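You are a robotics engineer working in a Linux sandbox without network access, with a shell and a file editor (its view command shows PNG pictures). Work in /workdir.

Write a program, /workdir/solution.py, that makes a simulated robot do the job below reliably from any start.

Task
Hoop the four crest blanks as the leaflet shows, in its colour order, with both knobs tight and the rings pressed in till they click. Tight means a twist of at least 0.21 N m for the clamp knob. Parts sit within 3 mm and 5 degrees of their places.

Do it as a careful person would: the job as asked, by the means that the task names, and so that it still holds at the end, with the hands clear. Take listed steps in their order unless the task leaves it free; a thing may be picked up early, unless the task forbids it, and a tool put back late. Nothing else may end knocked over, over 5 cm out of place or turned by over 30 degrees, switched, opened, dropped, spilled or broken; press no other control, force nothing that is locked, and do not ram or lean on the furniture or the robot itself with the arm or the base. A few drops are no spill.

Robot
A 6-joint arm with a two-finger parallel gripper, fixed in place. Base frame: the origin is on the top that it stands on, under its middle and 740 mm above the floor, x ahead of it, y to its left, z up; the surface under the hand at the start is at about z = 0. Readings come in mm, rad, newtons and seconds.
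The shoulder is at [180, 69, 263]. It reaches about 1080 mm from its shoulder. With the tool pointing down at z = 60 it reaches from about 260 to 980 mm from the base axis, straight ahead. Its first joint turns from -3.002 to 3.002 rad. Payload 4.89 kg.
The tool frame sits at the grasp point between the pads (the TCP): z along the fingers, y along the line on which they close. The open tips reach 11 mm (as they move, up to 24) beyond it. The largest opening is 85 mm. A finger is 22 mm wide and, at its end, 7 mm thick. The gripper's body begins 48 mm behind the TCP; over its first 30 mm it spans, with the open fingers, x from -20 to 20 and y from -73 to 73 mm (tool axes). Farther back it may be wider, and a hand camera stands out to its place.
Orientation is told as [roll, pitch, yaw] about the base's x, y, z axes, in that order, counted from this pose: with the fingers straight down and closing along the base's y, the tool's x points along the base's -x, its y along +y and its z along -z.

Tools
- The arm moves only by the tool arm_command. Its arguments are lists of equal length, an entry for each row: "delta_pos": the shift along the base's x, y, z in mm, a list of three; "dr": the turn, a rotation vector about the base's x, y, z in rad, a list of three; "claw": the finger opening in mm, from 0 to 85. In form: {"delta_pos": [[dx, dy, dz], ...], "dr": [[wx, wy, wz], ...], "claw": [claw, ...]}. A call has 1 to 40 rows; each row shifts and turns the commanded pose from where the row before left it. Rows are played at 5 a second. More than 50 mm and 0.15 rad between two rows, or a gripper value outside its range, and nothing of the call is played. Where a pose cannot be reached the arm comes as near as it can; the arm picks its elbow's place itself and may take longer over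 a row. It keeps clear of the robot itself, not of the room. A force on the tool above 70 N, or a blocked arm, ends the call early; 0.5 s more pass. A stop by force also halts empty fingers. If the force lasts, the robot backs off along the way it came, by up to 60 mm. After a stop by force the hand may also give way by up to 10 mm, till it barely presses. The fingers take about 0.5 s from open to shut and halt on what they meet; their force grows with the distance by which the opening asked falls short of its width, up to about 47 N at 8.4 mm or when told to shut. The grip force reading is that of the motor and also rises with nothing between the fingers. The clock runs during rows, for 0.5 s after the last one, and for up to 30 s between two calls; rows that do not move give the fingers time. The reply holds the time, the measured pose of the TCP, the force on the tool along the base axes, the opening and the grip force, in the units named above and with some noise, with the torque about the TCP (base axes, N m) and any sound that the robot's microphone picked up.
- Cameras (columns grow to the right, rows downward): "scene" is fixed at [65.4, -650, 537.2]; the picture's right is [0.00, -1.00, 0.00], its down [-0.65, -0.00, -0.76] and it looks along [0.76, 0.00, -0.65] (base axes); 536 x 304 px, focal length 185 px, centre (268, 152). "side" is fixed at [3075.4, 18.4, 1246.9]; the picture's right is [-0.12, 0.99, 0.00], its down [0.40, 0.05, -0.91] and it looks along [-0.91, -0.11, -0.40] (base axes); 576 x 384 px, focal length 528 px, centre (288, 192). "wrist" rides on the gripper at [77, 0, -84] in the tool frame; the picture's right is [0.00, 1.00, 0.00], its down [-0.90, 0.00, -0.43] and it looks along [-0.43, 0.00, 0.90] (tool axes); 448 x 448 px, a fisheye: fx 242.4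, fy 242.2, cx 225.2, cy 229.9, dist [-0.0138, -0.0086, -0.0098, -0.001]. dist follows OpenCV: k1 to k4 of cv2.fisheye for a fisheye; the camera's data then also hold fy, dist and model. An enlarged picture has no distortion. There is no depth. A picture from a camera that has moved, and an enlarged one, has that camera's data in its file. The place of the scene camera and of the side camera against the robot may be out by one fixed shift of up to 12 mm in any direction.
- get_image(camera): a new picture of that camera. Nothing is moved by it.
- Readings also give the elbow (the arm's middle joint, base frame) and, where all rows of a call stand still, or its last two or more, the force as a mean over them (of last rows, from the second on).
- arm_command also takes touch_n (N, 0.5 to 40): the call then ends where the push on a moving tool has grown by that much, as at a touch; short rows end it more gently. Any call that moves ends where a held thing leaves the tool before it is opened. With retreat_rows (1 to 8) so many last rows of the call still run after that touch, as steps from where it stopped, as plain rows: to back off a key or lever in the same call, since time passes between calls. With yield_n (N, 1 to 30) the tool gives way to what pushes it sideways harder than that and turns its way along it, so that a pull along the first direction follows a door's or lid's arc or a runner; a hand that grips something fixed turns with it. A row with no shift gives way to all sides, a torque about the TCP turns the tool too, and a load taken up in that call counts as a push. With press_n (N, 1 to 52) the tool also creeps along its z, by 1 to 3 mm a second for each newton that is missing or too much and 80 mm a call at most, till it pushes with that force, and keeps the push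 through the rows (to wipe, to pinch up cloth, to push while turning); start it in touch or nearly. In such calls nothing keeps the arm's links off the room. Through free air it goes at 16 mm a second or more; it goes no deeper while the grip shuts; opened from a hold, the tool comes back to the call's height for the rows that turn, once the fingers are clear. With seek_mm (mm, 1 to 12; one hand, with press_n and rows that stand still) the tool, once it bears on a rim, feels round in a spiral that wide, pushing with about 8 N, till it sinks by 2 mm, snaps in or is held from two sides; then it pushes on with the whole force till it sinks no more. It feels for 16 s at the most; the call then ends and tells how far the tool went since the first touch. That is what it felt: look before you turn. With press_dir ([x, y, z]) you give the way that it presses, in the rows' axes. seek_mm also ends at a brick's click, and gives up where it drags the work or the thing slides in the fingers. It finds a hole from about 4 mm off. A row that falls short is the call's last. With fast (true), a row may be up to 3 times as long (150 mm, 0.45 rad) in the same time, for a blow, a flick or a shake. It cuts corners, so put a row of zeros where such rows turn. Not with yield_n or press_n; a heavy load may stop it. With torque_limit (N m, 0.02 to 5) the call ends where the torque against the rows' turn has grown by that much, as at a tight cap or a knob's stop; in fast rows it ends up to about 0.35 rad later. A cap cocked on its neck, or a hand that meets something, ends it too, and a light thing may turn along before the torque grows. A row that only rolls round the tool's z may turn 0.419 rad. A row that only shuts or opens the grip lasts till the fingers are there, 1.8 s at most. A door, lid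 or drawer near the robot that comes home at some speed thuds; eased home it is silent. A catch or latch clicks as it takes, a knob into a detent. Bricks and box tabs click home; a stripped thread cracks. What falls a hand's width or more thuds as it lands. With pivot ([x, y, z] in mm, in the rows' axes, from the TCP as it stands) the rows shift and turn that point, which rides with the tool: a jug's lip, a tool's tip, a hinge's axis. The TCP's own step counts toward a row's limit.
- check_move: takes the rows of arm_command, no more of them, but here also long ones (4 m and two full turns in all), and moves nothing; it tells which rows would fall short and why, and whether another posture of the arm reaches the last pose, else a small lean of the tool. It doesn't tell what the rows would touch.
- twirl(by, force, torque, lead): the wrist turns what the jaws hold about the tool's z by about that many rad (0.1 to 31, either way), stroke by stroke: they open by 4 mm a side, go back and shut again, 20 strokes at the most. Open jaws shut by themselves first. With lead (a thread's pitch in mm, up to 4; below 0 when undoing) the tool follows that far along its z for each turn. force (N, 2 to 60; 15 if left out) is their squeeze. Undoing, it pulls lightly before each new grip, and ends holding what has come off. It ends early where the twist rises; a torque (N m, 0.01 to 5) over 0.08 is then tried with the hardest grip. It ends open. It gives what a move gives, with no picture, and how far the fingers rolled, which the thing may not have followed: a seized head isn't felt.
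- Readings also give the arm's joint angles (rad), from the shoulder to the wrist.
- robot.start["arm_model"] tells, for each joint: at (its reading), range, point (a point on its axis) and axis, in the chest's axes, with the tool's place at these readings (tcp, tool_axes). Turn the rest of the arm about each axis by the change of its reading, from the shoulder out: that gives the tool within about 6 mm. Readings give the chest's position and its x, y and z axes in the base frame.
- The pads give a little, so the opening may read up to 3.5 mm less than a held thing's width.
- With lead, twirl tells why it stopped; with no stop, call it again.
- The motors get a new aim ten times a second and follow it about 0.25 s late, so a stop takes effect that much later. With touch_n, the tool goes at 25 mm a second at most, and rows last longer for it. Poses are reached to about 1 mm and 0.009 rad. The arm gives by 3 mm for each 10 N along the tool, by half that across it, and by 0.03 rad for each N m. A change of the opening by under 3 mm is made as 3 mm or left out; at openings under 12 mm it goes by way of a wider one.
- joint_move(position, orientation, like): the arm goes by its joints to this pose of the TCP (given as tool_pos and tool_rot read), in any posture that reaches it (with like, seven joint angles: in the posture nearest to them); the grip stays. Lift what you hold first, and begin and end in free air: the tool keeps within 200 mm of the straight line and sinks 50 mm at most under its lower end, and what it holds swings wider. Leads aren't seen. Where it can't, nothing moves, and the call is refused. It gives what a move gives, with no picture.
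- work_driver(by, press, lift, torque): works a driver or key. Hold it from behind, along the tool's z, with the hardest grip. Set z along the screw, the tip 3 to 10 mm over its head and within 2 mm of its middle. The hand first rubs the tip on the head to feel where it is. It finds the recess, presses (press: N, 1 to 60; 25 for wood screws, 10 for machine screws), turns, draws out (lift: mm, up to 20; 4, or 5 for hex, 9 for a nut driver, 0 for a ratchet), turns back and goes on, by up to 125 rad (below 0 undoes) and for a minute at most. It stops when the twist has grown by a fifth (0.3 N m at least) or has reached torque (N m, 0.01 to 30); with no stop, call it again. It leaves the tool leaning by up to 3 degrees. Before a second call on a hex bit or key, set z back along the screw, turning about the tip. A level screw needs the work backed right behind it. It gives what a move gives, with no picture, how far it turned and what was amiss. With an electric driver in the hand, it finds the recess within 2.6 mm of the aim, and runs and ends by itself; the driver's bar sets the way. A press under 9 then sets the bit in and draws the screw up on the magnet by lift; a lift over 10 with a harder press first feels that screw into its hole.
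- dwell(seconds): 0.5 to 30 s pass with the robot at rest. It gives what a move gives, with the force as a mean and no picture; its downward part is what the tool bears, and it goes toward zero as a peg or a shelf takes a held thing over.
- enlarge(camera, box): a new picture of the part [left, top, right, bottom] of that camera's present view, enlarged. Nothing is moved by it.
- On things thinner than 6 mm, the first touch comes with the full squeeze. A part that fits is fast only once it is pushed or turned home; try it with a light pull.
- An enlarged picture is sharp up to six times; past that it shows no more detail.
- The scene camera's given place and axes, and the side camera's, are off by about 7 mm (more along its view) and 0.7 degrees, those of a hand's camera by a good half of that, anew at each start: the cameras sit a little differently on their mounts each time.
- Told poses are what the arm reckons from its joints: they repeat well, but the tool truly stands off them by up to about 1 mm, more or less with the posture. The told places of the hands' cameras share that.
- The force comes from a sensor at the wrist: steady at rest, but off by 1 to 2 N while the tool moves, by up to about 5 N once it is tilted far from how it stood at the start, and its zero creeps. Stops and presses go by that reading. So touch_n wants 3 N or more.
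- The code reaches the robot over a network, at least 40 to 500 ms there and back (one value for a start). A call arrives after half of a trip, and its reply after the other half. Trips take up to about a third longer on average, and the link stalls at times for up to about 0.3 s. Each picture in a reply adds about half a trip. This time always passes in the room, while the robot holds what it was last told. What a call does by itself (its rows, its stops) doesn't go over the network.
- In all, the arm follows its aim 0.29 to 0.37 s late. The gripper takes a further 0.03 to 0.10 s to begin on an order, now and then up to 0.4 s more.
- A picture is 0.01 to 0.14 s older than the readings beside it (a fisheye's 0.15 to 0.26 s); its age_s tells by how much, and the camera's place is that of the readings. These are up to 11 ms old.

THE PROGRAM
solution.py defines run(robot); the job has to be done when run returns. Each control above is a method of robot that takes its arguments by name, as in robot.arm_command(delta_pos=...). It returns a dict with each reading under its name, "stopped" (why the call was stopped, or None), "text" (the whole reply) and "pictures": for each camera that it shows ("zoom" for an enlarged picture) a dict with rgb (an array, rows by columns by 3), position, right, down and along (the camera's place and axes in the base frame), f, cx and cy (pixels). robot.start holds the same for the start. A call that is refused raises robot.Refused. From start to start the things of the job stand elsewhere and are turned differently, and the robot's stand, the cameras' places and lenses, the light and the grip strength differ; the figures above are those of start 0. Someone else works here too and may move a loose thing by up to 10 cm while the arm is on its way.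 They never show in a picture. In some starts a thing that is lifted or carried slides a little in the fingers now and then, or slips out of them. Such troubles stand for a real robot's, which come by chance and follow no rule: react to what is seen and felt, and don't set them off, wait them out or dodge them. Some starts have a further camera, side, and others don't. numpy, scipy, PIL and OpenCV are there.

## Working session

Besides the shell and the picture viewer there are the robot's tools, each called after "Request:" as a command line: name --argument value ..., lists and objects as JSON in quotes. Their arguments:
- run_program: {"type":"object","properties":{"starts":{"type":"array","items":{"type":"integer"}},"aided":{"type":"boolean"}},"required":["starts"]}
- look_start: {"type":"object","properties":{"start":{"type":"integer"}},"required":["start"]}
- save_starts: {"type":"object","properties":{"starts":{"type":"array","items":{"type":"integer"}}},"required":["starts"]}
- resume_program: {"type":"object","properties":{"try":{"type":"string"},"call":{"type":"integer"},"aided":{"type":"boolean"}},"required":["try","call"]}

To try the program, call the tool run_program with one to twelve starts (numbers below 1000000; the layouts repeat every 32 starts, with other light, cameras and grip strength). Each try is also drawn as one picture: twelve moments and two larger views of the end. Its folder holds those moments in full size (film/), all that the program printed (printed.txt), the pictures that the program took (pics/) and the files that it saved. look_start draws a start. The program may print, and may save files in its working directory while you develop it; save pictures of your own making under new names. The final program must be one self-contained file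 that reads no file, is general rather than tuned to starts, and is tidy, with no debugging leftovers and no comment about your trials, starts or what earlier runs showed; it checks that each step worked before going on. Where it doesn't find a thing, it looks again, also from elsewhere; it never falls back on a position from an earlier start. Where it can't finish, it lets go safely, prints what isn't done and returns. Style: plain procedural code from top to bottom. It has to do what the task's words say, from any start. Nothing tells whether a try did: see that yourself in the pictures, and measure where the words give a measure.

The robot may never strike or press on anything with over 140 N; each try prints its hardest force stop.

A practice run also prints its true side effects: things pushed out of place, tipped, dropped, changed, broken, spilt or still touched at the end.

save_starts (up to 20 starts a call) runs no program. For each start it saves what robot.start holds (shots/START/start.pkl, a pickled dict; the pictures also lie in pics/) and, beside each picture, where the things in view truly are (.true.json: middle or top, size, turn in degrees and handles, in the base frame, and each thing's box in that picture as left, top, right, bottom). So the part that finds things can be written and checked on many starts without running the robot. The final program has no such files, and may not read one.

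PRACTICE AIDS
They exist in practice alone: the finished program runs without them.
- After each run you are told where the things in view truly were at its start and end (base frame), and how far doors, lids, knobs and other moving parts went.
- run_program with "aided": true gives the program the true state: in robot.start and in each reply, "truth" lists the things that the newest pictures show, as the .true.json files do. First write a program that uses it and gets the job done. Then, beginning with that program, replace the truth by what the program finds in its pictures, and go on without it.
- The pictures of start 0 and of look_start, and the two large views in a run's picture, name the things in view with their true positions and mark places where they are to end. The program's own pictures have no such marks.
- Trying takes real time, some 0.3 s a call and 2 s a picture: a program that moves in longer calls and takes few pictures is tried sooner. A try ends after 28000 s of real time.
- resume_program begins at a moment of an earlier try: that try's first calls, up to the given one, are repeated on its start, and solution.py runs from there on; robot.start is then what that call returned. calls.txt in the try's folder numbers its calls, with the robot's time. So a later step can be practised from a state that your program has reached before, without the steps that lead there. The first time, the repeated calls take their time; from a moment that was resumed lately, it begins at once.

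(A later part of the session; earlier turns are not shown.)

```bash
cd /workdir && cat src/e_survey.py && cat t44.py && cat mk.sh final.sh
```

```text
# ---------------------------------------------------------------- finding the plate

def plate_in(view):
    """The plate's pose from its red fence and the pale face beside it, or None."""
    steps = np.arange(-640, 641, 2.0)
    points = grid(steps + view["eye"][0], steps + view["eye"][1], FENCE_TOP - 2)
    seen = in_sight(view, points)
    for middle, along, length, width, _ in bars((redness(colours(view, points)) > 0.3) & seen, points, 150):
        if not (240 < length < 280 and width < 24):
            continue
        poses, paleness = [], []
        for sign in (1, -1):
            rotation = turn(np.arctan2(sign * along[1], sign * along[0]))
            poses.append((rotation, at_height(middle - rotation[:, 1] * 35, 0)))
            face = outward(poses[-1], grid(np.arange(-175, 176, 5), np.arange(-32, 19, 5), PLATE_TOP))
            shown = colours(view, face).min(-1)[in_sight(view, face)]
            paleness.append(np.percentile(shown, 20) if len(shown) > 300 else np.nan)
        if max(paleness) > 140 and abs(paleness[0] - paleness[1]) > 25:
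            return poses[int(np.argmax(paleness))]
    return None


def find_plate():
    """Looks down from above the place where the hand began, turning it, and then from a little aside."""
    for aside, z in ((0, 400), (0, 480), (0.25, 400), (-0.25, 400)):
        point = at_height(state["pivot"] + turn(aside) @ (state["home"] - state["pivot"]), z)
        for swing in (0, 2.1, -2.1):
            stand_at(point, turn(heading(within_reach(point)) + swing))
            plate = plate_in(wide_view())
            if plate is not None:
                return plate
    raise Trouble("the plate with the red fence was not found")


def calibrate():
    """Views the fence's ends from several sides, and fits the plate's pose and the error of the camera's mount."""
    plate = state["plate"]
    both = sorted(outward(plate, [[x, 35, FENCE_TOP] for x in (-130, 130)]), key=lambda end: gap(end, state["pivot"]))
    near, far = both[:1], both[1:]
    views = []
    for ends, swing in ((both, 2.3), (both, -0.8), (far, -2.3), (far, 0.8), (near, 2.3), (near, -0.8)):
        middle = np.mean(ends, 0)
        rotation = turn(heading(middle) + swing)
        station = at_height(middle + 45 * rotation[:, 0], 170) if len(ends) == 2 else at_height(middle, 75)
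        move(within_reach(station), rotation)
        views += [close_view(end, 50) for end in ends]
    scale = np.array([4, 4, 4, 0.01, 0.01, 0.01, 1, 1, 0.01])

    def trial(values):
        values = values * scale
        return [corrected(view, values[:6]) for view in views], shifted(plate, np.r_[values[6:8], 0, 0, 0, values[8]])

    def residuals(values):
        seen, pose = trial(values)
        return np.concatenate([misses(view, pose, edge) for view, edge in zip(seen, edges)] + [0.2 * values[:6]])

    values = np.zeros(9)
    for reach in (16, 8, 4, 2, 1, 1):
        seen, pose = trial(values)
        edges = [find_edges(view, pose, fence_outline, reach, redness) for view in seen]
        result = least_squares(residuals, values, loss="cauchy", f_scale=reach / 3)
        values = result.x
    share = (np.abs(result.fun[:-6]) < 0.4).sum() / (1 + sum(edge[3] for edge in edges))
    print("calibrate", share, values * scale * [1, 1, 1, 1e3, 1e3, 1e3, 1, 1, 1e3], np.median(np.abs(result.fun)))  #DEV
    state["mount"], state["plate"] = (values * scale)[:6], trial(values)[1]
    return share > 0.6
# margins of the plate's side test on first wide pictures
import pickle,glob,re,json,cv2,sys,numpy as np,core
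from core import *
np.set_printoptions(suppress=True,precision=0,linewidth=200)
d=pickle.load(open('runs/041_start18/dump.pkl','rb')); L=d['state']['lens']
def load(f):
    j=json.load(open(f[:-3]+'json')); j['rgb']=cv2.imread(f)[...,::-1]
    v=corrected(j,np.zeros(6)); R=v['axes'].T@L['axes']; v['hand']=(R,v['eye']-R@L['eye']); v['opening']=85; return v
def sides(view):
    steps=np.arange(-640,641,2.0); points=grid(steps+view['eye'][0],steps+view['eye'][1],FENCE_TOP-2); seen=in_sight(view,points)
    for middle,along,length,width,_ in bars((redness(colours(view,points))>0.3)&seen,points,150):
        if not(240<length<280 and width<24): continue
        out=[]
        for sign in (1,-1):
            r=turn(np.arctan2(sign*along[1],sign*along[0])); p=(r,at_height(middle-r[:,1]*35,0))
            face=outward(p,grid(np.arange(-175,176,5),np.arange(-32,19,5),PLATE_TOP)); rgb=colours(view,face); ok=in_sight(view,face)
            near_green=ndimage.binary_dilation(greenness(rgb)>0.08)
            s=rgb.min(-1)[ok&~near_green]
            out.append((np.percentile(rgb.min(-1)[ok],20) if ok.sum()>300 else np.nan, np.percentile(s,20) if len(s)>50 else np.nan, np.percentile(s,50) if len(s)>50 else np.nan,len(s)))
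        return round(length),np.array(sorted(out,key=lambda o:-o[2]))
for r in sys.argv[1:]:
    fs=sorted(glob.glob(r+'/pics/*wrist.png'))[1:(13 if 'start24' in r else 2)]
    for f in fs:
        s=sides(load(f)); print(r[5:],f[-13:-10],s and (s[0],*s[1]))
#!/bin/sh
# usage: mk.sh [resume point]
cat src/[a-y]*.py > core.py
cat core.py src/z_run.py src/zz_dev.py > solution.py
[ -n "$1" ] && sed -i "s#^_RESUME = None#_RESUME = '/workdir/$1'#" solution.py
python3 -m pyflakes solution.py 2>/dev/null; python3 -c "import ast;ast.parse(open('solution.py').read())"
#!/bin/sh
# builds the stripped program as solution.py
cat src/[a-y]*.py src/z_run.py > /tmp/all.py
python3 - <<'P'
import re
s=''.join(l for l in open('/tmp/all.py') if not l.rstrip().endswith('#DEV'))
s=re.sub(r'\n{2,}(# -----)',r'\n\n\n\1',s)
s=re.sub(r'\n{4,}','\n\n\n',s)
open('/workdir/solution.py','w').write(s.rstrip()+'\n')
P
```

```bash
cd /workdir && cat src/a_head.py src/z_run.py && wc -l src/*.py && ls runs | tail -30
```

```text
"""Hoops four crest blanks: frame onto the plate, two knobs, backings, blanks in the leaflet's order, rings.

Lengths are in mm and angles in rad. A pose is a pair (rotation matrix, position). The plate's and the
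frame's own axes have x along them, y toward the fence and z up. A hand's yaw points from its camera to
its fingers.
"""
import contextlib
import itertools

import cv2
import numpy as np
from scipy import ndimage
from scipy.optimize import least_squares
from scipy.spatial.transform import Rotation

UP = np.array([0.0, 0.0, 1.0])
WRIST_LENGTH, WRIST_LINK, WRIST_NEAREST, ELBOW_BACK = 242.0, 100.0, 290.0, 30.0
FOREARM_ASIDE, CLEAR_HEIGHT, STEEP_LEAN = 127.0, 45.0, 0.57
ROBOT_SLAB = (-135, -217, 70), (152, 132, 101)
HAND_CORNERS = [(x, side * y, z) for side in (1, -1)
                for x, y, z in ((20, 73, 40), (-20, 73, 40), (-105, 25, 70), (11, 40, -20), (-11, 40, -20))]

PLATE_TOP, STUD_TOP, FENCE_TOP = 12.0, 25.0, 20.0
STUDS = [np.array([x, 12.0, 0.0]) for x in (-168.0, 168.0)]
SOCKETS = [np.array([x, 0.0, 0.0]) for x in (-102.0, -34.0, 34.0, 102.0)]
FRAME_THICK, COLLAR_TOP = 5.0, 15.0
FLOOR = PLATE_TOP + FRAME_THICK
POST_TOP, RING_TOP, KNOB_TOP = 19.0, 37.0, 39.0
KNOB_TORQUE, THREAD_PITCH = 0.3, 1.25
NUDGES = [0.7 * np.array([x, y, 0])
          for x, y in ((0, 0), (-1, 0), (1, 0), (0.5, 0.9), (0.5, -0.9), (-0.5, 0.9), (-0.5, -0.9),
                       (2, 0), (-2, 0), (1.5, 0.9), (1.5, -0.9), (-1.5, 0.9), (-1.5, -0.9))]
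TRIES = 8
LEAFLET_LEAN, DRAWING_HEIGHT, LEAFLET_ROOM = np.radians(30), 59.0, 20.0

# Round parts. rests: the heights that one may lie at, the usual one first. rims: the radii that show from afar.
# edges: each with its radius, its depth under the top, and between which facings toward the eye it shows.
# face: the band of radii that has its colour. hold: how far under its top it is held, and how far up the fingers.
# claw: the opening asked to hold it. seat: the height of its top once it is fitted.
PARTS = {
    "knob": {"width": 31.5, "height": 22.0, "rests": (0.0, PLATE_TOP, FLOOR), "rims": (15.3,), "flutes": 1.05,
             "edges": ((4.27, 0, -1, 1), (15.5, 0, -1, -0.3), (15.5, 0, 0.25, 1),
                       (16.0, 0.75, -0.3, 1), (15.9, 18, 0.2, 1)),
             "face": (6, 13), "hold": (6.0, 7.0), "claw": 20.0, "seat": KNOB_TOP},
    "backing": {"width": 44.0, "height": 2.0, "rests": (POST_TOP, 0.0, 10.0), "rims": (22.0,), "flutes": 0,
                "edges": ((21.85, 0, -1, 1), (21.75, 2, 0.2, 1)),
                "face": (0, 19.5), "hold": (1.0, 3.5), "claw": 40.0, "seat": FLOOR + 2},
    "blank": {"width": 44.0, "height": 3.0, "rests": (POST_TOP, 0.0, 10.0), "rims": (22.0,), "flutes": 0,
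              "edges": ((19.5, 0, -1, 1), (21.9, 0, -1, 1), (21.9, 3, 0.2, 1)),
              "face": (0, 17), "hold": (1.5, 4.0), "claw": 40.0, "seat": FLOOR + 5},
    "ring": {"width": 52.0, "height": 15.0, "rests": (0.0, PLATE_TOP), "rims": (18.2, 25.0), "flutes": 0,
             "edges": ((18.2, 0, -1, 1), (18.3, 15, -1, -0.2)),
             "face": (19.5, 23.5), "hold": (4.0, 4.0), "claw": 44.0, "seat": RING_TOP},
}

state = {}


class Trouble(Exception):
    """A step that can't be finished."""



# ---------------------------------------------------------------- the job

def get_bearings():
    state["plate"] = find_plate()
    if not calibrate():
        raise Trouble("the fence can't be measured")
    views = look_over_table()
    state["white"] = table_colour(views)
    read_leaflet()
    take_stock(views)


def persist(step, *arguments):
    """Does a step; after trouble it frees the hand, looks over the table and begins the step anew."""
    state["last"] = None
    for attempt in range(TRIES):
        try:
            if attempt and step is not get_bearings:
                take_stock(look_over_table())
            if state["last"] is not None:
                search_near(*state["last"])
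            step(*arguments)
            return rise(clear_level())
        except Trouble as trouble:
            print("TROUBLE", step.__name__, arguments, trouble)  #DEV
            if attempt == TRIES - 1:
                raise
            let_go()


def run(robot):
    state.clear()
    state.update(robot=robot, now=robot.start, claw=85.0, mount=np.zeros(6), plate=None, leaflet=None, held=None,
                 last=None, looks=0, bias=0.0, misses=[], empty=[], placed={kind: [] for kind in PARTS})
    state["aim"], state["home"] = hand(), hand()[1]
    read_arm(robot.start["arm_model"])
    lens = corrected(robot.start["pictures"]["wrist"], state["mount"])
    state["lens"] = dict(lens, eye=inward(hand(), lens["eye"]), axes=lens["axes"] @ hand()[0])

    steps = [("finding the plate and reading the leaflet", get_bearings), ("frame", mount_frame)]
    steps += [(f"knob {index + 1}", fit_knob, index) for index in range(2)]
    steps.append(("finding the sockets", measure_sockets))
    steps += [(f"{kind} {index + 1}", fill_socket, kind, index) for kind in ("backing", "blank") for index in range(4)]
    steps += [(f"ring {index + 1}", fit_ring, index) for index in range(4)]

    try:
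        while steps:
            print("STEP", steps[0][0], _n[0])  #DEV
            save_point(steps)  #DEV
            persist(*steps[0][1:])
            steps.pop(0)
    except Exception as trouble:
        print(_traceback.format_exc())  #DEV
        print("Stopped:", trouble)
        print("Not done:", ", ".join(step[0] for step in steps))
    let_go()
    with contextlib.suppress(Trouble):
        stand_at(at_height(open_space(hand()[1]), 200), state["aim"][0])
    print("END")  #DEV
   61 src/a_head.py
   68 src/b_geom.py
  239 src/c_move.py
  108 src/d1_pic.py
  185 src/d2_fit.py
   67 src/e_survey.py
  106 src/f_parts.py
   52 src/g_leaflet.py
  341 src/h_grip.py
  261 src/i_steps.py
   21 src/z_dev0.py
   21 src/z_dev1.py
   61 src/z_run.py
   65 src/zz_dev.py
 1656 total
036_start99
037_start101
038_start101
038_start103
038_start104
038_start105
038_start106
038_start107
038_start108
038_start109
039_start16
039_start17
039_start18
039_start19
039_start20
039_start21
040_start18
040_start21
041_start18
041_start21
042_start22
042_start23
042_start24
042_start25
042_start26
042_start27
042_start28
042_start29
042_start30
042_start31
```

```bash
cd /workdir && cat src/b_geom.py src/c_move.py src/d1_pic.py
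```

```text
# ---------------------------------------------------------------- geometry

def wrap(angle):
    return (angle + np.pi) % (2 * np.pi) - np.pi


def unit(vector):
    return vector / np.linalg.norm(vector, axis=-1, keepdims=True)


def turn(yaw):
    return Rotation.from_rotvec(UP * yaw).as_matrix()


def yaw_of(rotation):
    return np.arctan2(rotation[1, 0] - rotation[0, 1], rotation[0, 0] + rotation[1, 1])


def lean_of(rotation):
    """The rotation vector, in the turned axes, of the tilt that is left when the yaw is taken out."""
    return Rotation.from_matrix(turn(-yaw_of(rotation)) @ rotation).as_rotvec()


def leaning(yaw, angle):
    """A hand's rotation with the fingers pointing forward by this angle, and closing level."""
    return turn(yaw) @ Rotation.from_rotvec([0, -angle, 0]).as_matrix()


def tilt_of(rotation):
    return np.arccos(np.clip(rotation[2, 2], -1, 1))


def at_height(point, z):
    return np.array([point[0], point[1], z], float)


def gap(a, b):
    return np.hypot(a[0] - b[0], a[1] - b[1])


def outward(pose, points):
    return np.asarray(points, float) @ pose[0].T + pose[1]


def inward(pose, points):
    return (np.asarray(points, float) - pose[1]) @ pose[0]


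def relative(pose, other):
    """The other pose in this one's axes."""
    return pose[0].T @ other[0], inward(pose, other[1])


def carried(pose, other):
    """The pose in the room of one that is given in this one's axes."""
    return pose[0] @ other[0], outward(pose, other[1])


def grid(xs, ys, z):
    x, y = np.meshgrid(xs, ys)
    return np.stack([x, y, np.full(x.shape, float(z))], -1)


def tip_reach(opening):
    """How far the finger tips stand beyond the TCP."""
    return np.sqrt(57.0 ** 2 - (opening / 2 - 5) ** 2) - 32.9


# ---------------------------------------------------------------- moving

def call(control, **arguments):
    try:
        return getattr(state["robot"], control)(**arguments)
    except state["robot"].Refused as refusal:
        raise Trouble(refusal) from refusal


def read_arm(model):
    """Takes the place of the first joint and the arm's measures from the robot's own model."""
    points = np.array(model["point"], float)
    local = (points - points[0]) @ turn(model["at"][0])
    state["pivot"] = points[0]
    state["aside"] = local[6, 1]
    state["links"] = [np.linalg.norm((local[b] - local[a])[[0, 2]]) for a, b in ((2, 3), (3, 4))]
    state["shoulder"] = state["now"]["chest position"][2]


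def hand():
    return Rotation.from_euler("xyz", state["now"]["tool_rot"]).as_matrix(), np.array(state["now"]["tool_pos"], float)


def heading(point):
    """The first joint's angle that puts the hand over this point."""
    x, y = (point - state["pivot"])[:2]
    return np.arctan2(y, x) - np.arcsin(min(1.0, state["aside"] / np.hypot(x, y)))


def farthest(z):
    """How far from the first joint the hand gets at this height, pointing down."""
    above = z + WRIST_LENGTH - state["shoulder"]
    return np.hypot(np.sqrt((sum(state["links"]) - 8) ** 2 - above ** 2) + WRIST_LINK, state["aside"])


def nearest(z):
    """How near it may come at this height without the elbow going back toward the wall."""
    upper, fore = state["links"]
    under_elbow = min(fore, state["shoulder"] + upper - z - WRIST_LENGTH)
    return max(WRIST_NEAREST, np.hypot(np.sqrt(fore ** 2 - under_elbow ** 2) + WRIST_LINK - ELBOW_BACK, state["aside"]))


def between(point, least, most):
    """The point, moved toward or away from the first joint until its distance lies between these."""
    away = at_height(point - state["pivot"], 0)
    return at_height(state["pivot"] + unit(away) * np.clip(np.linalg.norm(away), least, most), point[2])


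def within_reach(point):
    return between(point, nearest(point[2]) + 10, farthest(point[2]) - 15)


def reachable(position, rotation):
    wrist = position + WRIST_LENGTH * rotation[:, 2]
    most = farthest(wrist[2] - WRIST_LENGTH) - WRIST_LINK * (1 - rotation[2, 2]) - 6
    return WRIST_NEAREST < gap(wrist, state["pivot"]) < most and abs(wrap(yaw_of(rotation) - heading(wrist))) < 2.65


def slab_room(points):
    """How far these points are from the raised slab that the robot stands on."""
    return np.linalg.norm(points - np.clip(points, *ROBOT_SLAB), axis=-1)


def leaflet_room(points):
    """How far these points are from the leaflet; below zero under its slope."""
    x, y, z = np.moveaxis(inward(state["leaflet"], points), -1, 0)
    sin, cos = np.sin(LEAFLET_LEAN), np.cos(LEAFLET_LEAN)
    beyond = np.stack([np.abs(x) - 212, z * sin - y * cos, y * sin + z * cos - 306])
    return np.linalg.norm(np.maximum(beyond, 0), axis=0) + np.minimum(beyond.max(0), 0)


def arm_room(position, rotation):
    """How far the arm's links and the hand's corners stay from the leaflet with the hand at this pose."""
    wrist = position + WRIST_LENGTH * rotation[:, 2]
    aside = turn(heading(wrist))[:, 1]
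    knuckle = wrist - WRIST_LINK * unit(np.cross(aside, rotation[:, 2]))
    shoulder = at_height(state["pivot"], state["shoulder"]) + state["aside"] * aside
    (upper, fore), span = state["links"], np.linalg.norm(knuckle - shoulder)
    bend = np.arccos(min(1.0, (upper ** 2 + span ** 2 - fore ** 2) / (2 * upper * span)))
    elbow = shoulder + upper * Rotation.from_rotvec(-bend * aside).apply(unit(knuckle - shoulder))
    joints = [shoulder, elbow, elbow - FOREARM_ASIDE * aside, knuckle - (FOREARM_ASIDE + 20) * aside,
              knuckle, wrist, position + 100 * rotation[:, 2]]
    chain = np.c_[joints, [50, 52, 45, 40, 40, 40, 40]]
    balls = np.linspace(chain[:-1], chain[1:], 20)
    corners = outward((rotation, position), HAND_CORNERS)
    return min((leaflet_room(balls[..., :3]) - balls[..., 3]).min(), leaflet_room(corners).min())


def play(shifts, turns, **options):
    """Plays rows and keeps track of the commanded pose; after a stop that is the measured one."""
    for first in range(0, len(shifts), 40):
        shift, spin = np.array(shifts[first:first + 40], float), np.array(turns[first:first + 40], float)
        reply = call("arm_command", delta_pos=shift.tolist(), dr=spin.tolist(),
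                     claw=[float(state["claw"])] * len(shift), **options)
        state["now"] = reply
        rotation, position = state["aim"]
        for step in spin:
            rotation = Rotation.from_rotvec(step).as_matrix() @ rotation
        state["aim"] = rotation, position + shift.sum(0)
        if reply["stopped"] or "press_n" in options or "out of reach" in reply["text"]:
            state["aim"] = hand()
            break
    return reply


def rows_through(poses, step, turn_step):
    """The shifts and turns that lead round the base through these poses, the way that the last joint allows."""
    joints = state["now"]["joint angles"]
    facing, wound = joints[0], joints[0] - joints[6]
    yaw_from = wound + wrap(yaw_of(state["aim"][0]) - wound)
    shifts, turns = [], []
    for (start_rotation, start), (rotation, position) in zip([state["aim"]] + poses, poses):
        facing += wrap(heading(position + WRIST_LENGTH * rotation[:, 2]) - facing)
        yaw_to = facing + wrap(yaw_of(rotation) - facing)
        lean_from, lean_to = lean_of(start_rotation), lean_of(rotation)
        a, b = (complex(*(point - state["pivot"])[:2]) for point in (start, position))
        length = np.linalg.norm([abs(b) - abs(a), np.angle(b / a) * max(abs(a), abs(b)), position[2] - start[2]])
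        angle = abs(yaw_to - yaw_from) + np.linalg.norm(lean_to - lean_from)
        parts = np.linspace(0, 1, int(max(1, np.ceil(length / step), np.ceil(angle / turn_step))) + 1)
        places = (abs(a) + parts * (abs(b) - abs(a))) * np.exp(1j * (np.angle(a) + parts * np.angle(b / a)))
        rotations = (Rotation.from_rotvec(np.outer(yaw_from + parts * (yaw_to - yaw_from), UP))
                     * Rotation.from_rotvec(lean_from + np.outer(parts, lean_to - lean_from)))
        shifts.append(np.diff(np.stack([places.real, places.imag, parts * (position[2] - start[2])], 1), axis=0))
        turns.append((rotations[1:] * rotations[:-1].inv()).as_rotvec())
        yaw_from = yaw_to
    return np.vstack(shifts), np.vstack(turns)


def move(position, rotation=None, step=45.0, **options):
    """Moves to the pose. With no options, it lets the arm settle there and takes a stop for trouble."""
    rows = rows_through([(state["aim"][0] if rotation is None else rotation, position)], step, 0.14)
    reply = play(*(np.vstack([part, np.zeros((0 if options else 2, 3))]) for part in rows), **options)
    if not options:
        if reply["stopped"] and state["held"] is None and "left the tool" in reply["stopped"]:
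            return move(position, rotation, step)
        if reply["stopped"]:
            raise Trouble(reply["stopped"])
        askew, off = relative(state["aim"], hand())
        if np.abs(off).max() > 1.2 or Rotation.from_matrix(askew).magnitude() > 0.015:
            state["aim"] = hand()
    return reply


def go(position, rotation=None):
    """A move that has to arrive."""
    rotation = state["aim"][0] if rotation is None else rotation
    for _ in range(3):
        move(position, rotation)
        askew, off = relative((rotation, position), hand())
        if np.linalg.norm(off) < 2.2 and Rotation.from_matrix(askew).magnitude() < 0.02:
            return
    raise Trouble("the hand did not get to " + str(np.round(position)))


def settle(position, rotation):
    """Goes to the pose as closely as the arm's steps of a millimetre allow."""
    go(position, rotation)
    short = (position - hand()[1]) * [1, 1, 0]
    if np.abs(short).max() > 0.7:
        move(state["aim"][1] + np.round(0.8 * short))


def feel_down(z, step, force):
    """Lowers the hand to this height at most. Tells whether it touched something."""
    stopped = move(at_height(state["aim"][1], z), step=step, touch_n=force)["stopped"]
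    if stopped and "force" not in stopped:
        raise Trouble(stopped)
    return bool(stopped)


def over(position, rotation, z):
    """The place at this height from which the hand comes down: straight, or along its own axis beside the slab."""
    way = rotation[:, 2] / rotation[2, 2] if slab_room(at_height(position, ROBOT_SLAB[0][2])) < 70 else UP
    return position + way * (z - position[2])


def rise(z):
    rotation, position = state["aim"]
    if position[2] < z - 0.5:
        move(over(position, rotation, z))


def clear_level():
    """The height of the TCP at which the hand and what it holds pass over everything on the table."""
    if state["held"] is None:
        return CLEAR_HEIGHT + 30
    return CLEAR_HEIGHT + state["held"]["below"]


def open_space(point):
    """The nearest place that is well clear of the leaflet and of both ends of the arm's reach."""
    if state["plate"] is not None:
        point = outward(state["plate"], np.minimum(inward(state["plate"], point), [np.inf, 60, np.inf]))
    return between(point, 390, 870)


def route(position, rotation):
    """The poses that lead over the things on the table to this one; the hand turns only in open space."""
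    start_rotation, start = state["aim"]
    start = over(start, start_rotation, max(start[2], clear_level()))
    poses = [(start_rotation, start)]
    if gap(start, position) > 30 or Rotation.from_matrix(rotation @ start_rotation.T).magnitude() > 0.2:
        poses += [(start_rotation, open_space(start)), (rotation, open_space(position))]
    return poses + [(rotation, position)]


def travel(position, rotation):
    for way_rotation, way_point in route(position, rotation)[:-1]:
        if min(np.linalg.norm(way_point - point) for point in (state["aim"][1], position)) > 3:
            move(way_point, way_rotation)
    go(position, rotation)


def can_reach(position, rotation):
    """Asks the arm whether it can travel to above this pose and go down to it, with a little to spare."""
    position = position + 4 * unit(position - open_space(position) + 1e-6 * UP)
    poses = route(over(position, rotation, clear_level()), rotation)
    poses += [(rotation, position + 20 * UP), (rotation, position)]
    shifts, turns = rows_through(poses, 150, 0.45)
    return "fall short" not in call("check_move", delta_pos=shifts.tolist(), dr=turns.tolist(),
                                    claw=[state["claw"]] * len(shifts))["text"]


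def stand_at(point, rotation):
    """Goes to the nearest place in reach to look from; it leaves the table by way of open space."""
    overhang = WRIST_LENGTH * (rotation[:, 2] - UP)
    point = within_reach(point + overhang) - overhang
    if state["aim"][1][2] < 150:
        rise(clear_level())
        way_point = open_space(state["aim"][1])
        if gap(way_point, state["aim"][1]) > 3:
            move(way_point)
    move(point, rotation)


def set_claw(opening):
    state["claw"] = opening
    return play(np.zeros((3, 3)), np.zeros((3, 3)))

# ---------------------------------------------------------------- pictures

def corrected(picture, mount):
    """The picture with the camera's place and axes set right by the error of its mount."""
    axes = np.array([picture["right"], picture["down"], picture["along"]], float)
    view = dict(picture)
    view["eye"] = np.asarray(picture["position"], float) + mount[:3] @ axes
    view["axes"] = Rotation.from_rotvec(-mount[3:]).as_matrix() @ axes
    return view


def project(view, points):
    x, y, z = np.moveaxis((points - view["eye"]) @ view["axes"].T, -1, 0)
    if view.get("dist") is None:
        z = np.maximum(z, 1e-3)
        return np.stack([view["cx"] + view["f"] * x / z, view["cy"] + view["f"] * y / z], -1)
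    side = np.hypot(x, y) + 1e-9
    angle = np.minimum(np.arctan2(side, z), 1.3)
    bent = angle * (1 + sum(k * angle ** (2 * i + 2) for i, k in enumerate(view["dist"]))) / side
    return np.stack([view["cx"] + view["f"] * x * bent, view["cy"] + view["fy"] * y * bent], -1)


def behind_boxes(eye, points, boxes):
    """Which of these points are hidden from the eye by boxes, each given by its low and its high corner."""
    hidden = np.zeros(points.shape[:-1], bool)
    ray = np.where(np.abs(points - eye) < 1e-6, 1e-6, points - eye)
    for low, high in boxes:
        a, b = (np.array(low) - eye) / ray, (np.array(high) - eye) / ray
        enter, leave = np.minimum(a, b).max(-1), np.maximum(a, b).min(-1)
        hidden |= (enter < leave) & (enter < 1) & (leave > 0)
    return hidden


def behind_hand(view, points):
    """Which of these points the gripper hides from its own camera."""
    half, tip = view["opening"] / 2, -tip_reach(view["opening"])
    boxes = [((-21, -75, 51), (21, 75, 83))]
    for side in (1, -1):
        for x, inner, outer, low, high in ((12, half - 0.3, half + 8, tip - 0.5, tip + 40),
                                           (14, half + 4, half + 18, tip + 24, 30),
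                                           (20, half - 1, 75, tip + 42, 40), (20, half / 2 + 2, 75, 38, 51)):
            boxes.append(((-x, min(side * inner, side * outer), low), (x, max(side * inner, side * outer), high)))
    return behind_boxes(inward(view["hand"], view["eye"]), inward(view["hand"], points), boxes)


def in_sight(view, points):
    pixels = project(view, points)
    rows, columns = view["rgb"].shape[:2]
    inside = (pixels > 1).all(-1) & (pixels[..., 0] < columns - 2) & (pixels[..., 1] < rows - 2)
    if view.get("dist") is not None:
        inside &= np.hypot(pixels[..., 0] - view["cx"], pixels[..., 1] - view["cy"]) < 0.97 * view["f"]
    return inside & ~behind_hand(view, points) & ~behind_boxes(view["eye"], points, [ROBOT_SLAB])


def colours(view, points):
    """The picture's colours at a two-dimensional array of points in the room."""
    pixels = project(view, points).astype(np.float32)
    return cv2.remap(view["rgb"].astype(np.float32), pixels[..., 0], pixels[..., 1], cv2.INTER_LINEAR,
                     borderMode=cv2.BORDER_REPLICATE)


def seen_at(eye, point, z):
    """The point at this height that lies behind or before the given one for the eye."""
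    return point + (eye - point) * (z - point[..., 2:]) / (eye[2] - point[..., 2:])


def as_view(picture):
    view = corrected(picture, state["mount"])
    view["hand"], view["opening"] = hand(), state["now"]["width"]
    return view


def wide_view():
    return as_view(call("get_image", camera="wrist")["pictures"]["wrist"])


def close_view(point, radius):
    """An enlarged picture of the ball of this radius about the point."""
    rotation, position = hand()
    lens = dict(state["lens"], eye=position + rotation @ state["lens"]["eye"], axes=state["lens"]["axes"] @ rotation.T)
    middle = project(lens, point)
    half = np.clip(lens["f"] * radius / np.linalg.norm(point - lens["eye"]), 37, 150)
    middle = np.clip(middle, half, np.array(lens["rgb"].shape[1::-1]) - half - 1)
    box = [int(round(v)) for v in (*(middle - half), *(middle + half))]
    return as_view(call("enlarge", camera="wrist", box=box)["pictures"]["zoom"])


def redness(rgb):
    red, green, blue = np.moveaxis(rgb, -1, 0)
    return (red - green - np.abs(blue - green)) / (rgb.mean(-1) + 20)


def greenness(rgb):
    return (rgb[..., 1] - np.maximum(rgb[..., 0], rgb[..., 2])) / (rgb.mean(-1) + 20)


def bars(mask, points, least):
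    """The blobs of a mask over a grid of points, each as (middle, direction, length, width, its points)."""
    count, labels = cv2.connectedComponents(mask.astype(np.uint8))
    found = []
    for index in np.flatnonzero(np.bincount(labels.ravel(), minlength=count)[1:] >= least) + 1:
        spots = points[labels == index]
        axes = np.linalg.svd(spots - spots.mean(0), full_matrices=False)[2][:2]
        low, high = np.percentile((spots - spots.mean(0)) @ axes.T, [0.5, 99.5], axis=0)
        found.append((spots.mean(0) + (low + high) / 2 @ axes, axes[0], *(high - low), spots))
    return found
```

```bash
cd /workdir && cat src/d2_fit.py src/f_parts.py src/g_leaflet.py
```

```text
# ---------------------------------------------------------------- fitting outlines

def arc(middle, radius, count, start=0.0, end=2 * np.pi):
    angles = start + (np.arange(count) + 0.5) * (end - start) / count
    normals = np.stack([np.cos(angles), np.sin(angles), np.zeros(count)], 1)
    return np.asarray(middle, float) + radius * normals, normals


def line(start, end, normal, count):
    return np.linspace(start, end, count), np.tile(np.asarray(normal, float), (count, 1))


def joined(pieces):
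    return tuple(np.concatenate(part) for part in zip(*pieces))


def silhouette(points, normals, eye, depth, rounding):
    """Where a wall with these top edges and rounded corners ends for the eye; walls seen at a graze are left out."""
    facing = (unit(eye - points) * normals).sum(-1)
    cores = points - rounding * normals - np.outer(np.where(facing > 0, depth - rounding, rounding), UP)
    aside = unit(np.cross(np.cross(UP, normals), eye - cores))
    clear = (facing < 0.02) | (facing > 0.2)
    return (cores + rounding * aside)[clear], normals[clear]


def fluted(radius, z, depth):
    """A circle with eight flutes of this depth."""
    points, normals = arc([0, 0, z], radius, int(30 + 2 * radius))
    points -= normals * depth * np.abs(np.sin(4 * np.arctan2(normals[:, 1:2], normals[:, :1])))
    return points, unit(np.cross(np.roll(points, -1, 0) - np.roll(points, 1, 0), UP))


def round_outline(kind):
    """The outline of a round part about the middle of its top, as a function of the eye's place."""
    edges = [(*fluted(radius, -depth, PARTS[kind]["flutes"] * (radius > 10)), *facings)
             for radius, depth, *facings in PARTS[kind]["edges"]]

    def outline(eye):
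        pieces = []
        for points, normals, least, most in edges:
            facing = (unit(eye - points) * normals).sum(-1)
            shown = (facing > least) & (facing < most)
            pieces.append((points[shown], normals[shown]))
        return joined(pieces)
    return outline


def past_collars(pieces, eye):
    """The pieces of the frame's outline, less what its collars hide from the eye."""
    points, normals = joined(pieces)
    free = np.ones(len(points), bool)
    for z in np.linspace(FRAME_THICK, COLLAR_TOP + 1, 9):
        for socket in SOCKETS:
            x, y = np.abs(seen_at(eye, points, z) - socket)[:, :2].T
            free &= ~((np.abs(np.hypot(x, y) - 24.3) < 2.7) & (x > 11))
    return points[free], normals[free]


def window_outline(eye):
    """Where the frame's green ends in its four windows, about the middle of its underside."""
    circles = [arc(socket + UP * FRAME_THICK, 17.2, 60) for socket in SOCKETS]
    return past_collars([silhouette(points, -normals, eye, FRAME_THICK, 0.0) for points, normals in circles], eye)


def frame_outline(eye):
    sides = [line([-183, y, FRAME_THICK], [183, y, FRAME_THICK], [0, np.sign(y), 0], 120) for y in (-29, 29)]
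    sides += [line([x, -26, FRAME_THICK], [x, 26, FRAME_THICK], [np.sign(x), 0, 0], 24) for x in (-186, 186)]
    walls = [silhouette(*side, eye, FRAME_THICK, 0.0) for side in sides]
    return joined([past_collars(walls, eye), window_outline(eye)])


def fence_outline(eye):
    pieces = [line([-127, y, FENCE_TOP], [127, y, FENCE_TOP], [0, y - 35, 0], 100) for y in (30, 40)]
    pieces += [line([x, 32, FENCE_TOP], [x, 38, FENCE_TOP], [x, 0, 0], 12) for x in (-130, 130)]
    points, normals = joined(pieces)
    return silhouette(points, unit(normals), eye, FENCE_TOP - PLATE_TOP, 2.1)


def find_edges(view, pose, outline, reach, tint):
    """Looks across the outline for edges: where the tint ends or, with no tint, where the colour changes.

    Gives the outline's points and directions, the pixels' rays in the camera's axes, and how many points
    were in sight.
    """
    points, normals = outline(inward(pose, view["eye"]))
    shown = in_sight(view, outward(pose, [points + normals * reach, points - normals * reach])).all(0)
    points, normals = points[shown], normals[shown]
    if not len(points):
        return points, normals, normals, 0
    pixel = np.linalg.norm(outward(pose, points.mean(0)) - view["eye"]) / view["f"]
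    step = pixel / 2
    margin = 5
    offsets = np.arange(-np.ceil(reach / step) - margin, np.ceil(reach / step) + margin + 1) * step
    rgb = colours(view, outward(pose, points[:, None] + normals[:, None] * offsets[:, None]))
    if tint is None:
        slope = np.linalg.norm(ndimage.gaussian_filter1d(np.log(rgb + 25), 1.6, axis=1, order=1), axis=-1)
    else:
        slope = -ndimage.gaussian_filter1d(tint(rgb), 1.6, axis=1, order=1)
    peaks = (slope >= np.roll(slope, 1, 1)) & (slope > np.roll(slope, -1, 1)) & (np.abs(offsets) <= reach + step)
    best = (slope * peaks * np.exp(-0.5 * (offsets / reach) ** 2))[:, 1:-1].argmax(1) + 1
    before, top, after = (slope[np.arange(len(best)), best + k] for k in (-1, 0, 1))
    found = peaks[np.arange(len(best)), best] & (top > 0.012)
    offset = offsets[best] + step * 0.5 * (before - after) / np.minimum(before - 2 * top + after, -1e-9)
    rays = unit(outward(pose, points + normals * offset[:, None]) - view["eye"]) @ view["axes"].T
    return points[found], np.cross(UP, normals[found]), rays[found], len(points)


def misses(view, pose, edges):
    """How far each ray passes by its piece of the outline."""
    points, tangents, rays, _ = edges
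    return ((outward(pose, points) - view["eye"]) * unit(np.cross(rays @ view["axes"], tangents @ pose[0].T))).sum(1)


def shifted(pose, change):
    """The pose after a shift and a turn, both in its own axes."""
    return pose[0] @ Rotation.from_rotvec(change[3:]).as_matrix(), pose[1] + pose[0] @ change[:3]


def fit(views, pose, outline, free, reaches, tint=None):
    """Fits the free ones of the pose's six measures. Gives the pose and the share of the outline that matches."""
    free = list(free)
    scale = np.array([1, 1, 1, 0.02, 0.02, 0.02])[free]
    share = 0.0
    for reach in reaches:
        edges = [find_edges(view, pose, outline, reach, tint) for view in views]
        if sum(len(edge[0]) for edge in edges) < 15:
            return pose, 0.0

        def moved(values):
            change = np.zeros(6)
            change[free] = values * scale
            return shifted(pose, change)

        def residuals(values):
            trial = moved(values)
            return np.concatenate([misses(view, trial, edge) for view, edge in zip(views, edges)] + [0.03 * values])

        result = least_squares(residuals, np.zeros(len(free)), loss="cauchy", f_scale=reach / 4, max_nfev=25)
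        pose = moved(result.x)
        share = (np.abs(result.fun[:-len(free)]) < 0.4 * reach).sum() / sum(edge[3] for edge in edges)
    return pose, share


def contrast(view, pose, outline):
    """How sharply the colour changes right across the outline, from 0 to 1."""
    points, normals = outline(inward(pose, view["eye"]))
    pairs = outward(pose, points[:, None] + normals[:, None] * np.array([[-0.35], [0.35]]))
    inner, outer = np.moveaxis(np.log(colours(view, pairs) + 25), 1, 0)
    change = np.linalg.norm(outer - inner, axis=-1)[in_sight(view, pairs).all(1)]
    return (change / (change + 0.15)).sum() / (len(change) + 1)


def edge_field(rgb, blur, floor):
    """Edges as complex numbers: the angle is twice that of the edge's normal, the size tends to 1."""
    slope_y, slope_x = np.gradient(cv2.GaussianBlur(np.log(rgb + 25), (0, 0), blur), axis=(0, 1))
    slope = slope_x + 1j * slope_y
    strength = np.sqrt((np.abs(slope) ** 2).sum(-1)) + 1e-9
    return (slope ** 2).sum(-1) / strength / (strength + floor)


def match(field, points, normals, step):
    """For each cell of the field, how well an outline about it lies along the edges."""
    half = int(np.abs(points[:, :2]).max() / step) + 2
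    kernel = np.zeros((2 * half + 1, 2 * half + 1), complex)
    cells = np.round(points[:, :2] / step).astype(int) + half
    np.add.at(kernel, (cells[:, 1], cells[:, 0]), (normals[:, 0] + 1j * normals[:, 1]) ** 2 / len(points))
    return sum(cv2.filter2D(np.float32(a), -1, np.float32(b), borderType=cv2.BORDER_CONSTANT)
               for a, b in ((field.real, kernel.real), (field.imag, kernel.imag)))


def spot(view, pose, outline, span, step=0.4):
    """Slides the outline on a level, up to span either way. Gives the best pose and its score."""
    points, normals = outline(inward(pose, view["eye"]))
    points, further = (seen_at(view["eye"], outward(pose, points + along * np.cross(UP, normals)), pose[1][2]) - pose[1]
                       for along in (0, 0.1))
    size = np.ceil((span + np.abs(points).max()) / step)
    plane = grid(np.arange(-size, size + 1) * step, np.arange(-size, size + 1) * step, 0)
    room = plane + pose[1]
    seen = cv2.resize(np.uint8(in_sight(view, room[::4, ::4])), room.shape[1::-1], interpolation=cv2.INTER_NEAREST)
    field = edge_field(colours(view, room), 1.0, 0.04) * seen
    scores = match(field, points, unit(np.cross(further - points, UP)), step)
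    scores[np.abs(plane).max(-1) > span] = -1
    best = np.unravel_index(scores.argmax(), scores.shape)
    return (pose[0], room[best]), float(scores[best])


# ---------------------------------------------------------------- finding the parts

def hue_of(rgb):
    """A colour's direction on the colour wheel, as long as the colour is strong."""
    return (rgb @ np.exp(2j * np.pi * np.arange(3) / 3)) / (rgb.mean(-1) + 20)


def chart(views, z, rims, step=1.25):
    """Lays the views over one level plane. Gives its points, how well the rims fit about each, and its colours."""
    points = outward(state["plate"], grid(np.arange(-620, 620, step), np.arange(-400, 400, step), z))
    outline = joined([arc([0, 0, 0], radius, 64) for radius in rims])
    total, scores, paint = 1e-9, 0.0, 0.0
    for view in views:
        coarse = points[::4, ::4]
        steep = cv2.resize(unit(view["eye"] - coarse)[..., 2], points.shape[1::-1])
        seen = cv2.resize(np.float32(in_sight(view, coarse)), points.shape[1::-1])
        weight = (cv2.blur(seen, (int(2 * max(rims) / step),) * 2) * steep) ** 4 * seen
        rgb = colours(view, points)
        scores = scores + weight * match(edge_field(rgb, 0.8, 0.03) * seen, *outline, step)
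        paint = paint + weight[..., None] * rgb
        total = total + weight
    return points, scores / (total + 0.01), paint / total[..., None] / state["white"]


def sort_of(kind, distances, paint):
    """Tells a part by the colours at these distances from its middle.

    Gives a blank's place in the leaflet's order, 0 for any other part, and None if it is no such part.
    """
    inner, outer = PARTS[kind]["face"]
    face = paint[(distances >= inner) & (distances < outer)]
    colour = np.median(face, 0)
    hue, bright = hue_of(colour), colour.mean()
    if kind == "blank":
        off = np.abs(np.angle(hue / state["order"]))
        return int(off.argmin()) if abs(hue) > 0.22 and off.min() < 0.35 else None
    if kind == "backing":
        dim, lit = np.percentile(face.mean(-1), [10, 90])
        fits = np.percentile(np.abs(hue_of(face)), 90) < 0.18 and dim > max(95, 0.52 * lit)
    elif kind == "ring":
        fits = abs(hue) < 0.15 and bright > 90
    else:
        fits = abs(hue) < 0.15 and paint[distances < 3].mean(-1).min() < 0.65 * bright
    return 0 if fits else None


def peaks_of(scores, least):
    return map(tuple, np.argwhere((scores == ndimage.maximum_filter(scores, 17)) & (scores > least)))


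def sightings(views, kind):
    """Where parts of this kind seem to lie in the views, the likeliest first."""
    part, found = PARTS[kind], []
    for rest in part["rests"]:
        points, scores, paint = chart(views, rest + part["height"], part["rims"])
        for cell in peaks_of(scores, 0.33):
            near = tuple(slice(max(0, i - 24), i + 25) for i in cell)
            sort = sort_of(kind, np.linalg.norm(points[near] - points[cell], axis=-1), paint[near])
            if sort is not None and leaflet_room(points[cell]) > 10:
                found.append({"kind": kind, "top": points[cell], "sort": sort,
                              "score": scores[cell] + 0.05 * (rest == part["rests"][0])})
    found.sort(key=lambda sighting: -sighting["score"])
    return [sighting for index, sighting in enumerate(found)
            if all(gap(sighting["top"], other["top"]) > 25 for other in found[:index])]


def look_over_table():
    """Wide pictures of the whole work place, each time from other stations."""
    plate = state["plate"]
    shift = np.array([(0, 0, 0), (70, 30, -30), (-70, -30, 30), (0, 60, 0)][state["looks"] % 4])
    state["looks"] += 1
    near_end = np.sign(inward(plate, state["pivot"])[0])
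    views = []
    state["claw"] = 85.0
    for x, y, facing in ((-170, 0, -1), (170, 0, -1), (290, -10, 1), (0, -10, 1), (-290, -10, 1)):
        stand_at(outward(plate, [x * near_end, y, 260] + shift), turn(yaw_of(plate[0]) + facing * np.pi / 2))
        views.append(wide_view())
    return views


def take_stock(views):
    """Notes the loose parts, the frame, and whatever else stands in a finger's way."""
    found = [sighting for kind in PARTS for sighting in sightings(views, kind)]
    outdone = [any(other["score"] > sighting["score"] and gap(other["top"], sighting["top"]) < 15 for other in found)
               for sighting in found]
    state["loose"] = [dict(sighting, score=sighting["score"] - 0.25 * beaten)
                      for sighting, beaten in zip(found, outdone)
                      if all(gap(sighting["top"], place) > 15 for place in state["placed"][sighting["kind"]])]
    points, _, paint = chart(views, 12, (10,), 2.0)
    state["clutter"] = points[np.abs(hue_of(paint)) > 0.25]
    state["frame"] = None
    for middle, along, length, width, _ in bars(greenness(paint) > 0.12, points, 2000):
        if 345 < length < 405 and 45 < width < 90:
            state["frame"] = turn(np.arctan2(along[1], along[0])), middle
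    for kind in PARTS:  #DEV
        print("stock", kind, *[f"{s['top'].round()}{s['score']:.2f}" for s in state["loose"] if s["kind"] == kind])  #DEV
    print("stock frame", state["frame"] and state["frame"][1])  #DEV


def table_colour(views):
    """The light's colour cast, from the grey table before the plate."""
    points = outward(state["plate"], grid(np.arange(-300, 300, 5), np.arange(-220, -50, 5), 0))
    rgb = np.concatenate([colours(view, points)[in_sight(view, points)] for view in views]) + 1
    return np.clip(np.median(rgb / rgb.mean(-1, keepdims=True), 0), 0.85, 1.15)


# ---------------------------------------------------------------- reading the leaflet

def drawings_in(view, middle, size):
    """The leaflet's drawings of the whole frame about this point, as poses on its face with their lengths."""
    points = outward((state["plate"][0], at_height(middle, 0)),
                     grid(np.arange(-size, size, 0.5), np.arange(-size, size, 0.5), DRAWING_HEIGHT))
    green = np.uint8((greenness(colours(view, points) / state["white"]) > 0.1) & in_sight(view, points))
    green = cv2.morphologyEx(green, cv2.MORPH_CLOSE, np.ones((3, 25), np.uint8))
    found = []
    for centre, along, length, width, _ in bars(green, points, 600):
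        if 62 < length < 100 and width < 20 and abs(along @ state["plate"][0][:, 0]) > 0.94:
            along = along * np.sign(along @ state["plate"][0][:, 0])
            found.append(((turn(np.arctan2(along[1], along[0])), centre), length))
    return sorted(found, key=lambda drawing: -inward(state["plate"], drawing[0][1])[0])


def order_in(view, pose, length):
    """The hues of a drawing's four blanks, in the order of the sockets, or None if it is not the view from above."""
    face = pose[0] @ Rotation.from_rotvec([np.pi / 2 - LEAFLET_LEAN, 0, 0]).as_matrix(), pose[1]
    scale = length / 372
    whole = in_sight(view, outward(face, grid(np.linspace(-210, 210, 15), [-40, 40], 0) * scale)).all()
    patch = grid(np.linspace(-8, 8, 7), np.linspace(-8, 8, 7), 0).reshape(-1, 3)
    paint = colours(view, outward(face, (patch + np.array(SOCKETS)[:, None]) * scale)) / state["white"]
    hues = hue_of(np.median(paint, 1))
    uneven = np.abs(hue_of(paint) / hues[:, None] - 1).max()
    red = [redness(colours(view, outward(face, grid(np.linspace(-110, 110, 40), side * np.arange(28, 50), 0) * scale))
                   / state["white"]).max(0) for side in (1, -1)]
    above, below = (np.percentile(side, 15) for side in red)
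    apart = min(abs(np.angle(a / b)) for a, b in itertools.combinations(hues, 2))
    print("drawing", inward(state["plate"], pose[1]), round(length), np.angle(hues), np.abs(hues), round(above, 2), round(below, 2), round(apart, 2), whole, round(uneven, 2))  #DEV
    if not whole or uneven > 0.6 or np.abs(hues).min() < 0.15 or apart < 0.35 or abs(above - below) < 0.42:
        return None
    return hues if above > below else hues[::-1]


def read_leaflet():
    """Finds the view from above on the leaflet behind the fence, and takes the colour order and the leaflet's place."""
    plate = state["plate"]
    for x, y, z in ((140, 80, 280), (20, 80, 280), (260, 80, 280), (140, 120, 330), (140, 20, 240), (-150, 80, 280)):
        stand_at(outward(plate, [x, y, z]), leaning(yaw_of(plate[0]) + np.pi / 2, 0.5))
        middle = outward(plate, [x, 260, DRAWING_HEIGHT])
        for pose, _ in drawings_in(close_view(middle, 175), middle, 230):
            view = close_view(pose[1], 60)
            for pose, length in drawings_in(view, pose[1], 60):
                state["order"] = order_in(view, pose, length)
                if state["order"] is not None:
                    foot = [-153, -DRAWING_HEIGHT * np.tan(LEAFLET_LEAN), -DRAWING_HEIGHT]
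                    state["leaflet"] = pose[0], outward(pose, foot)
                    return
    raise Trouble("the colour order could not be read from the leaflet")
```

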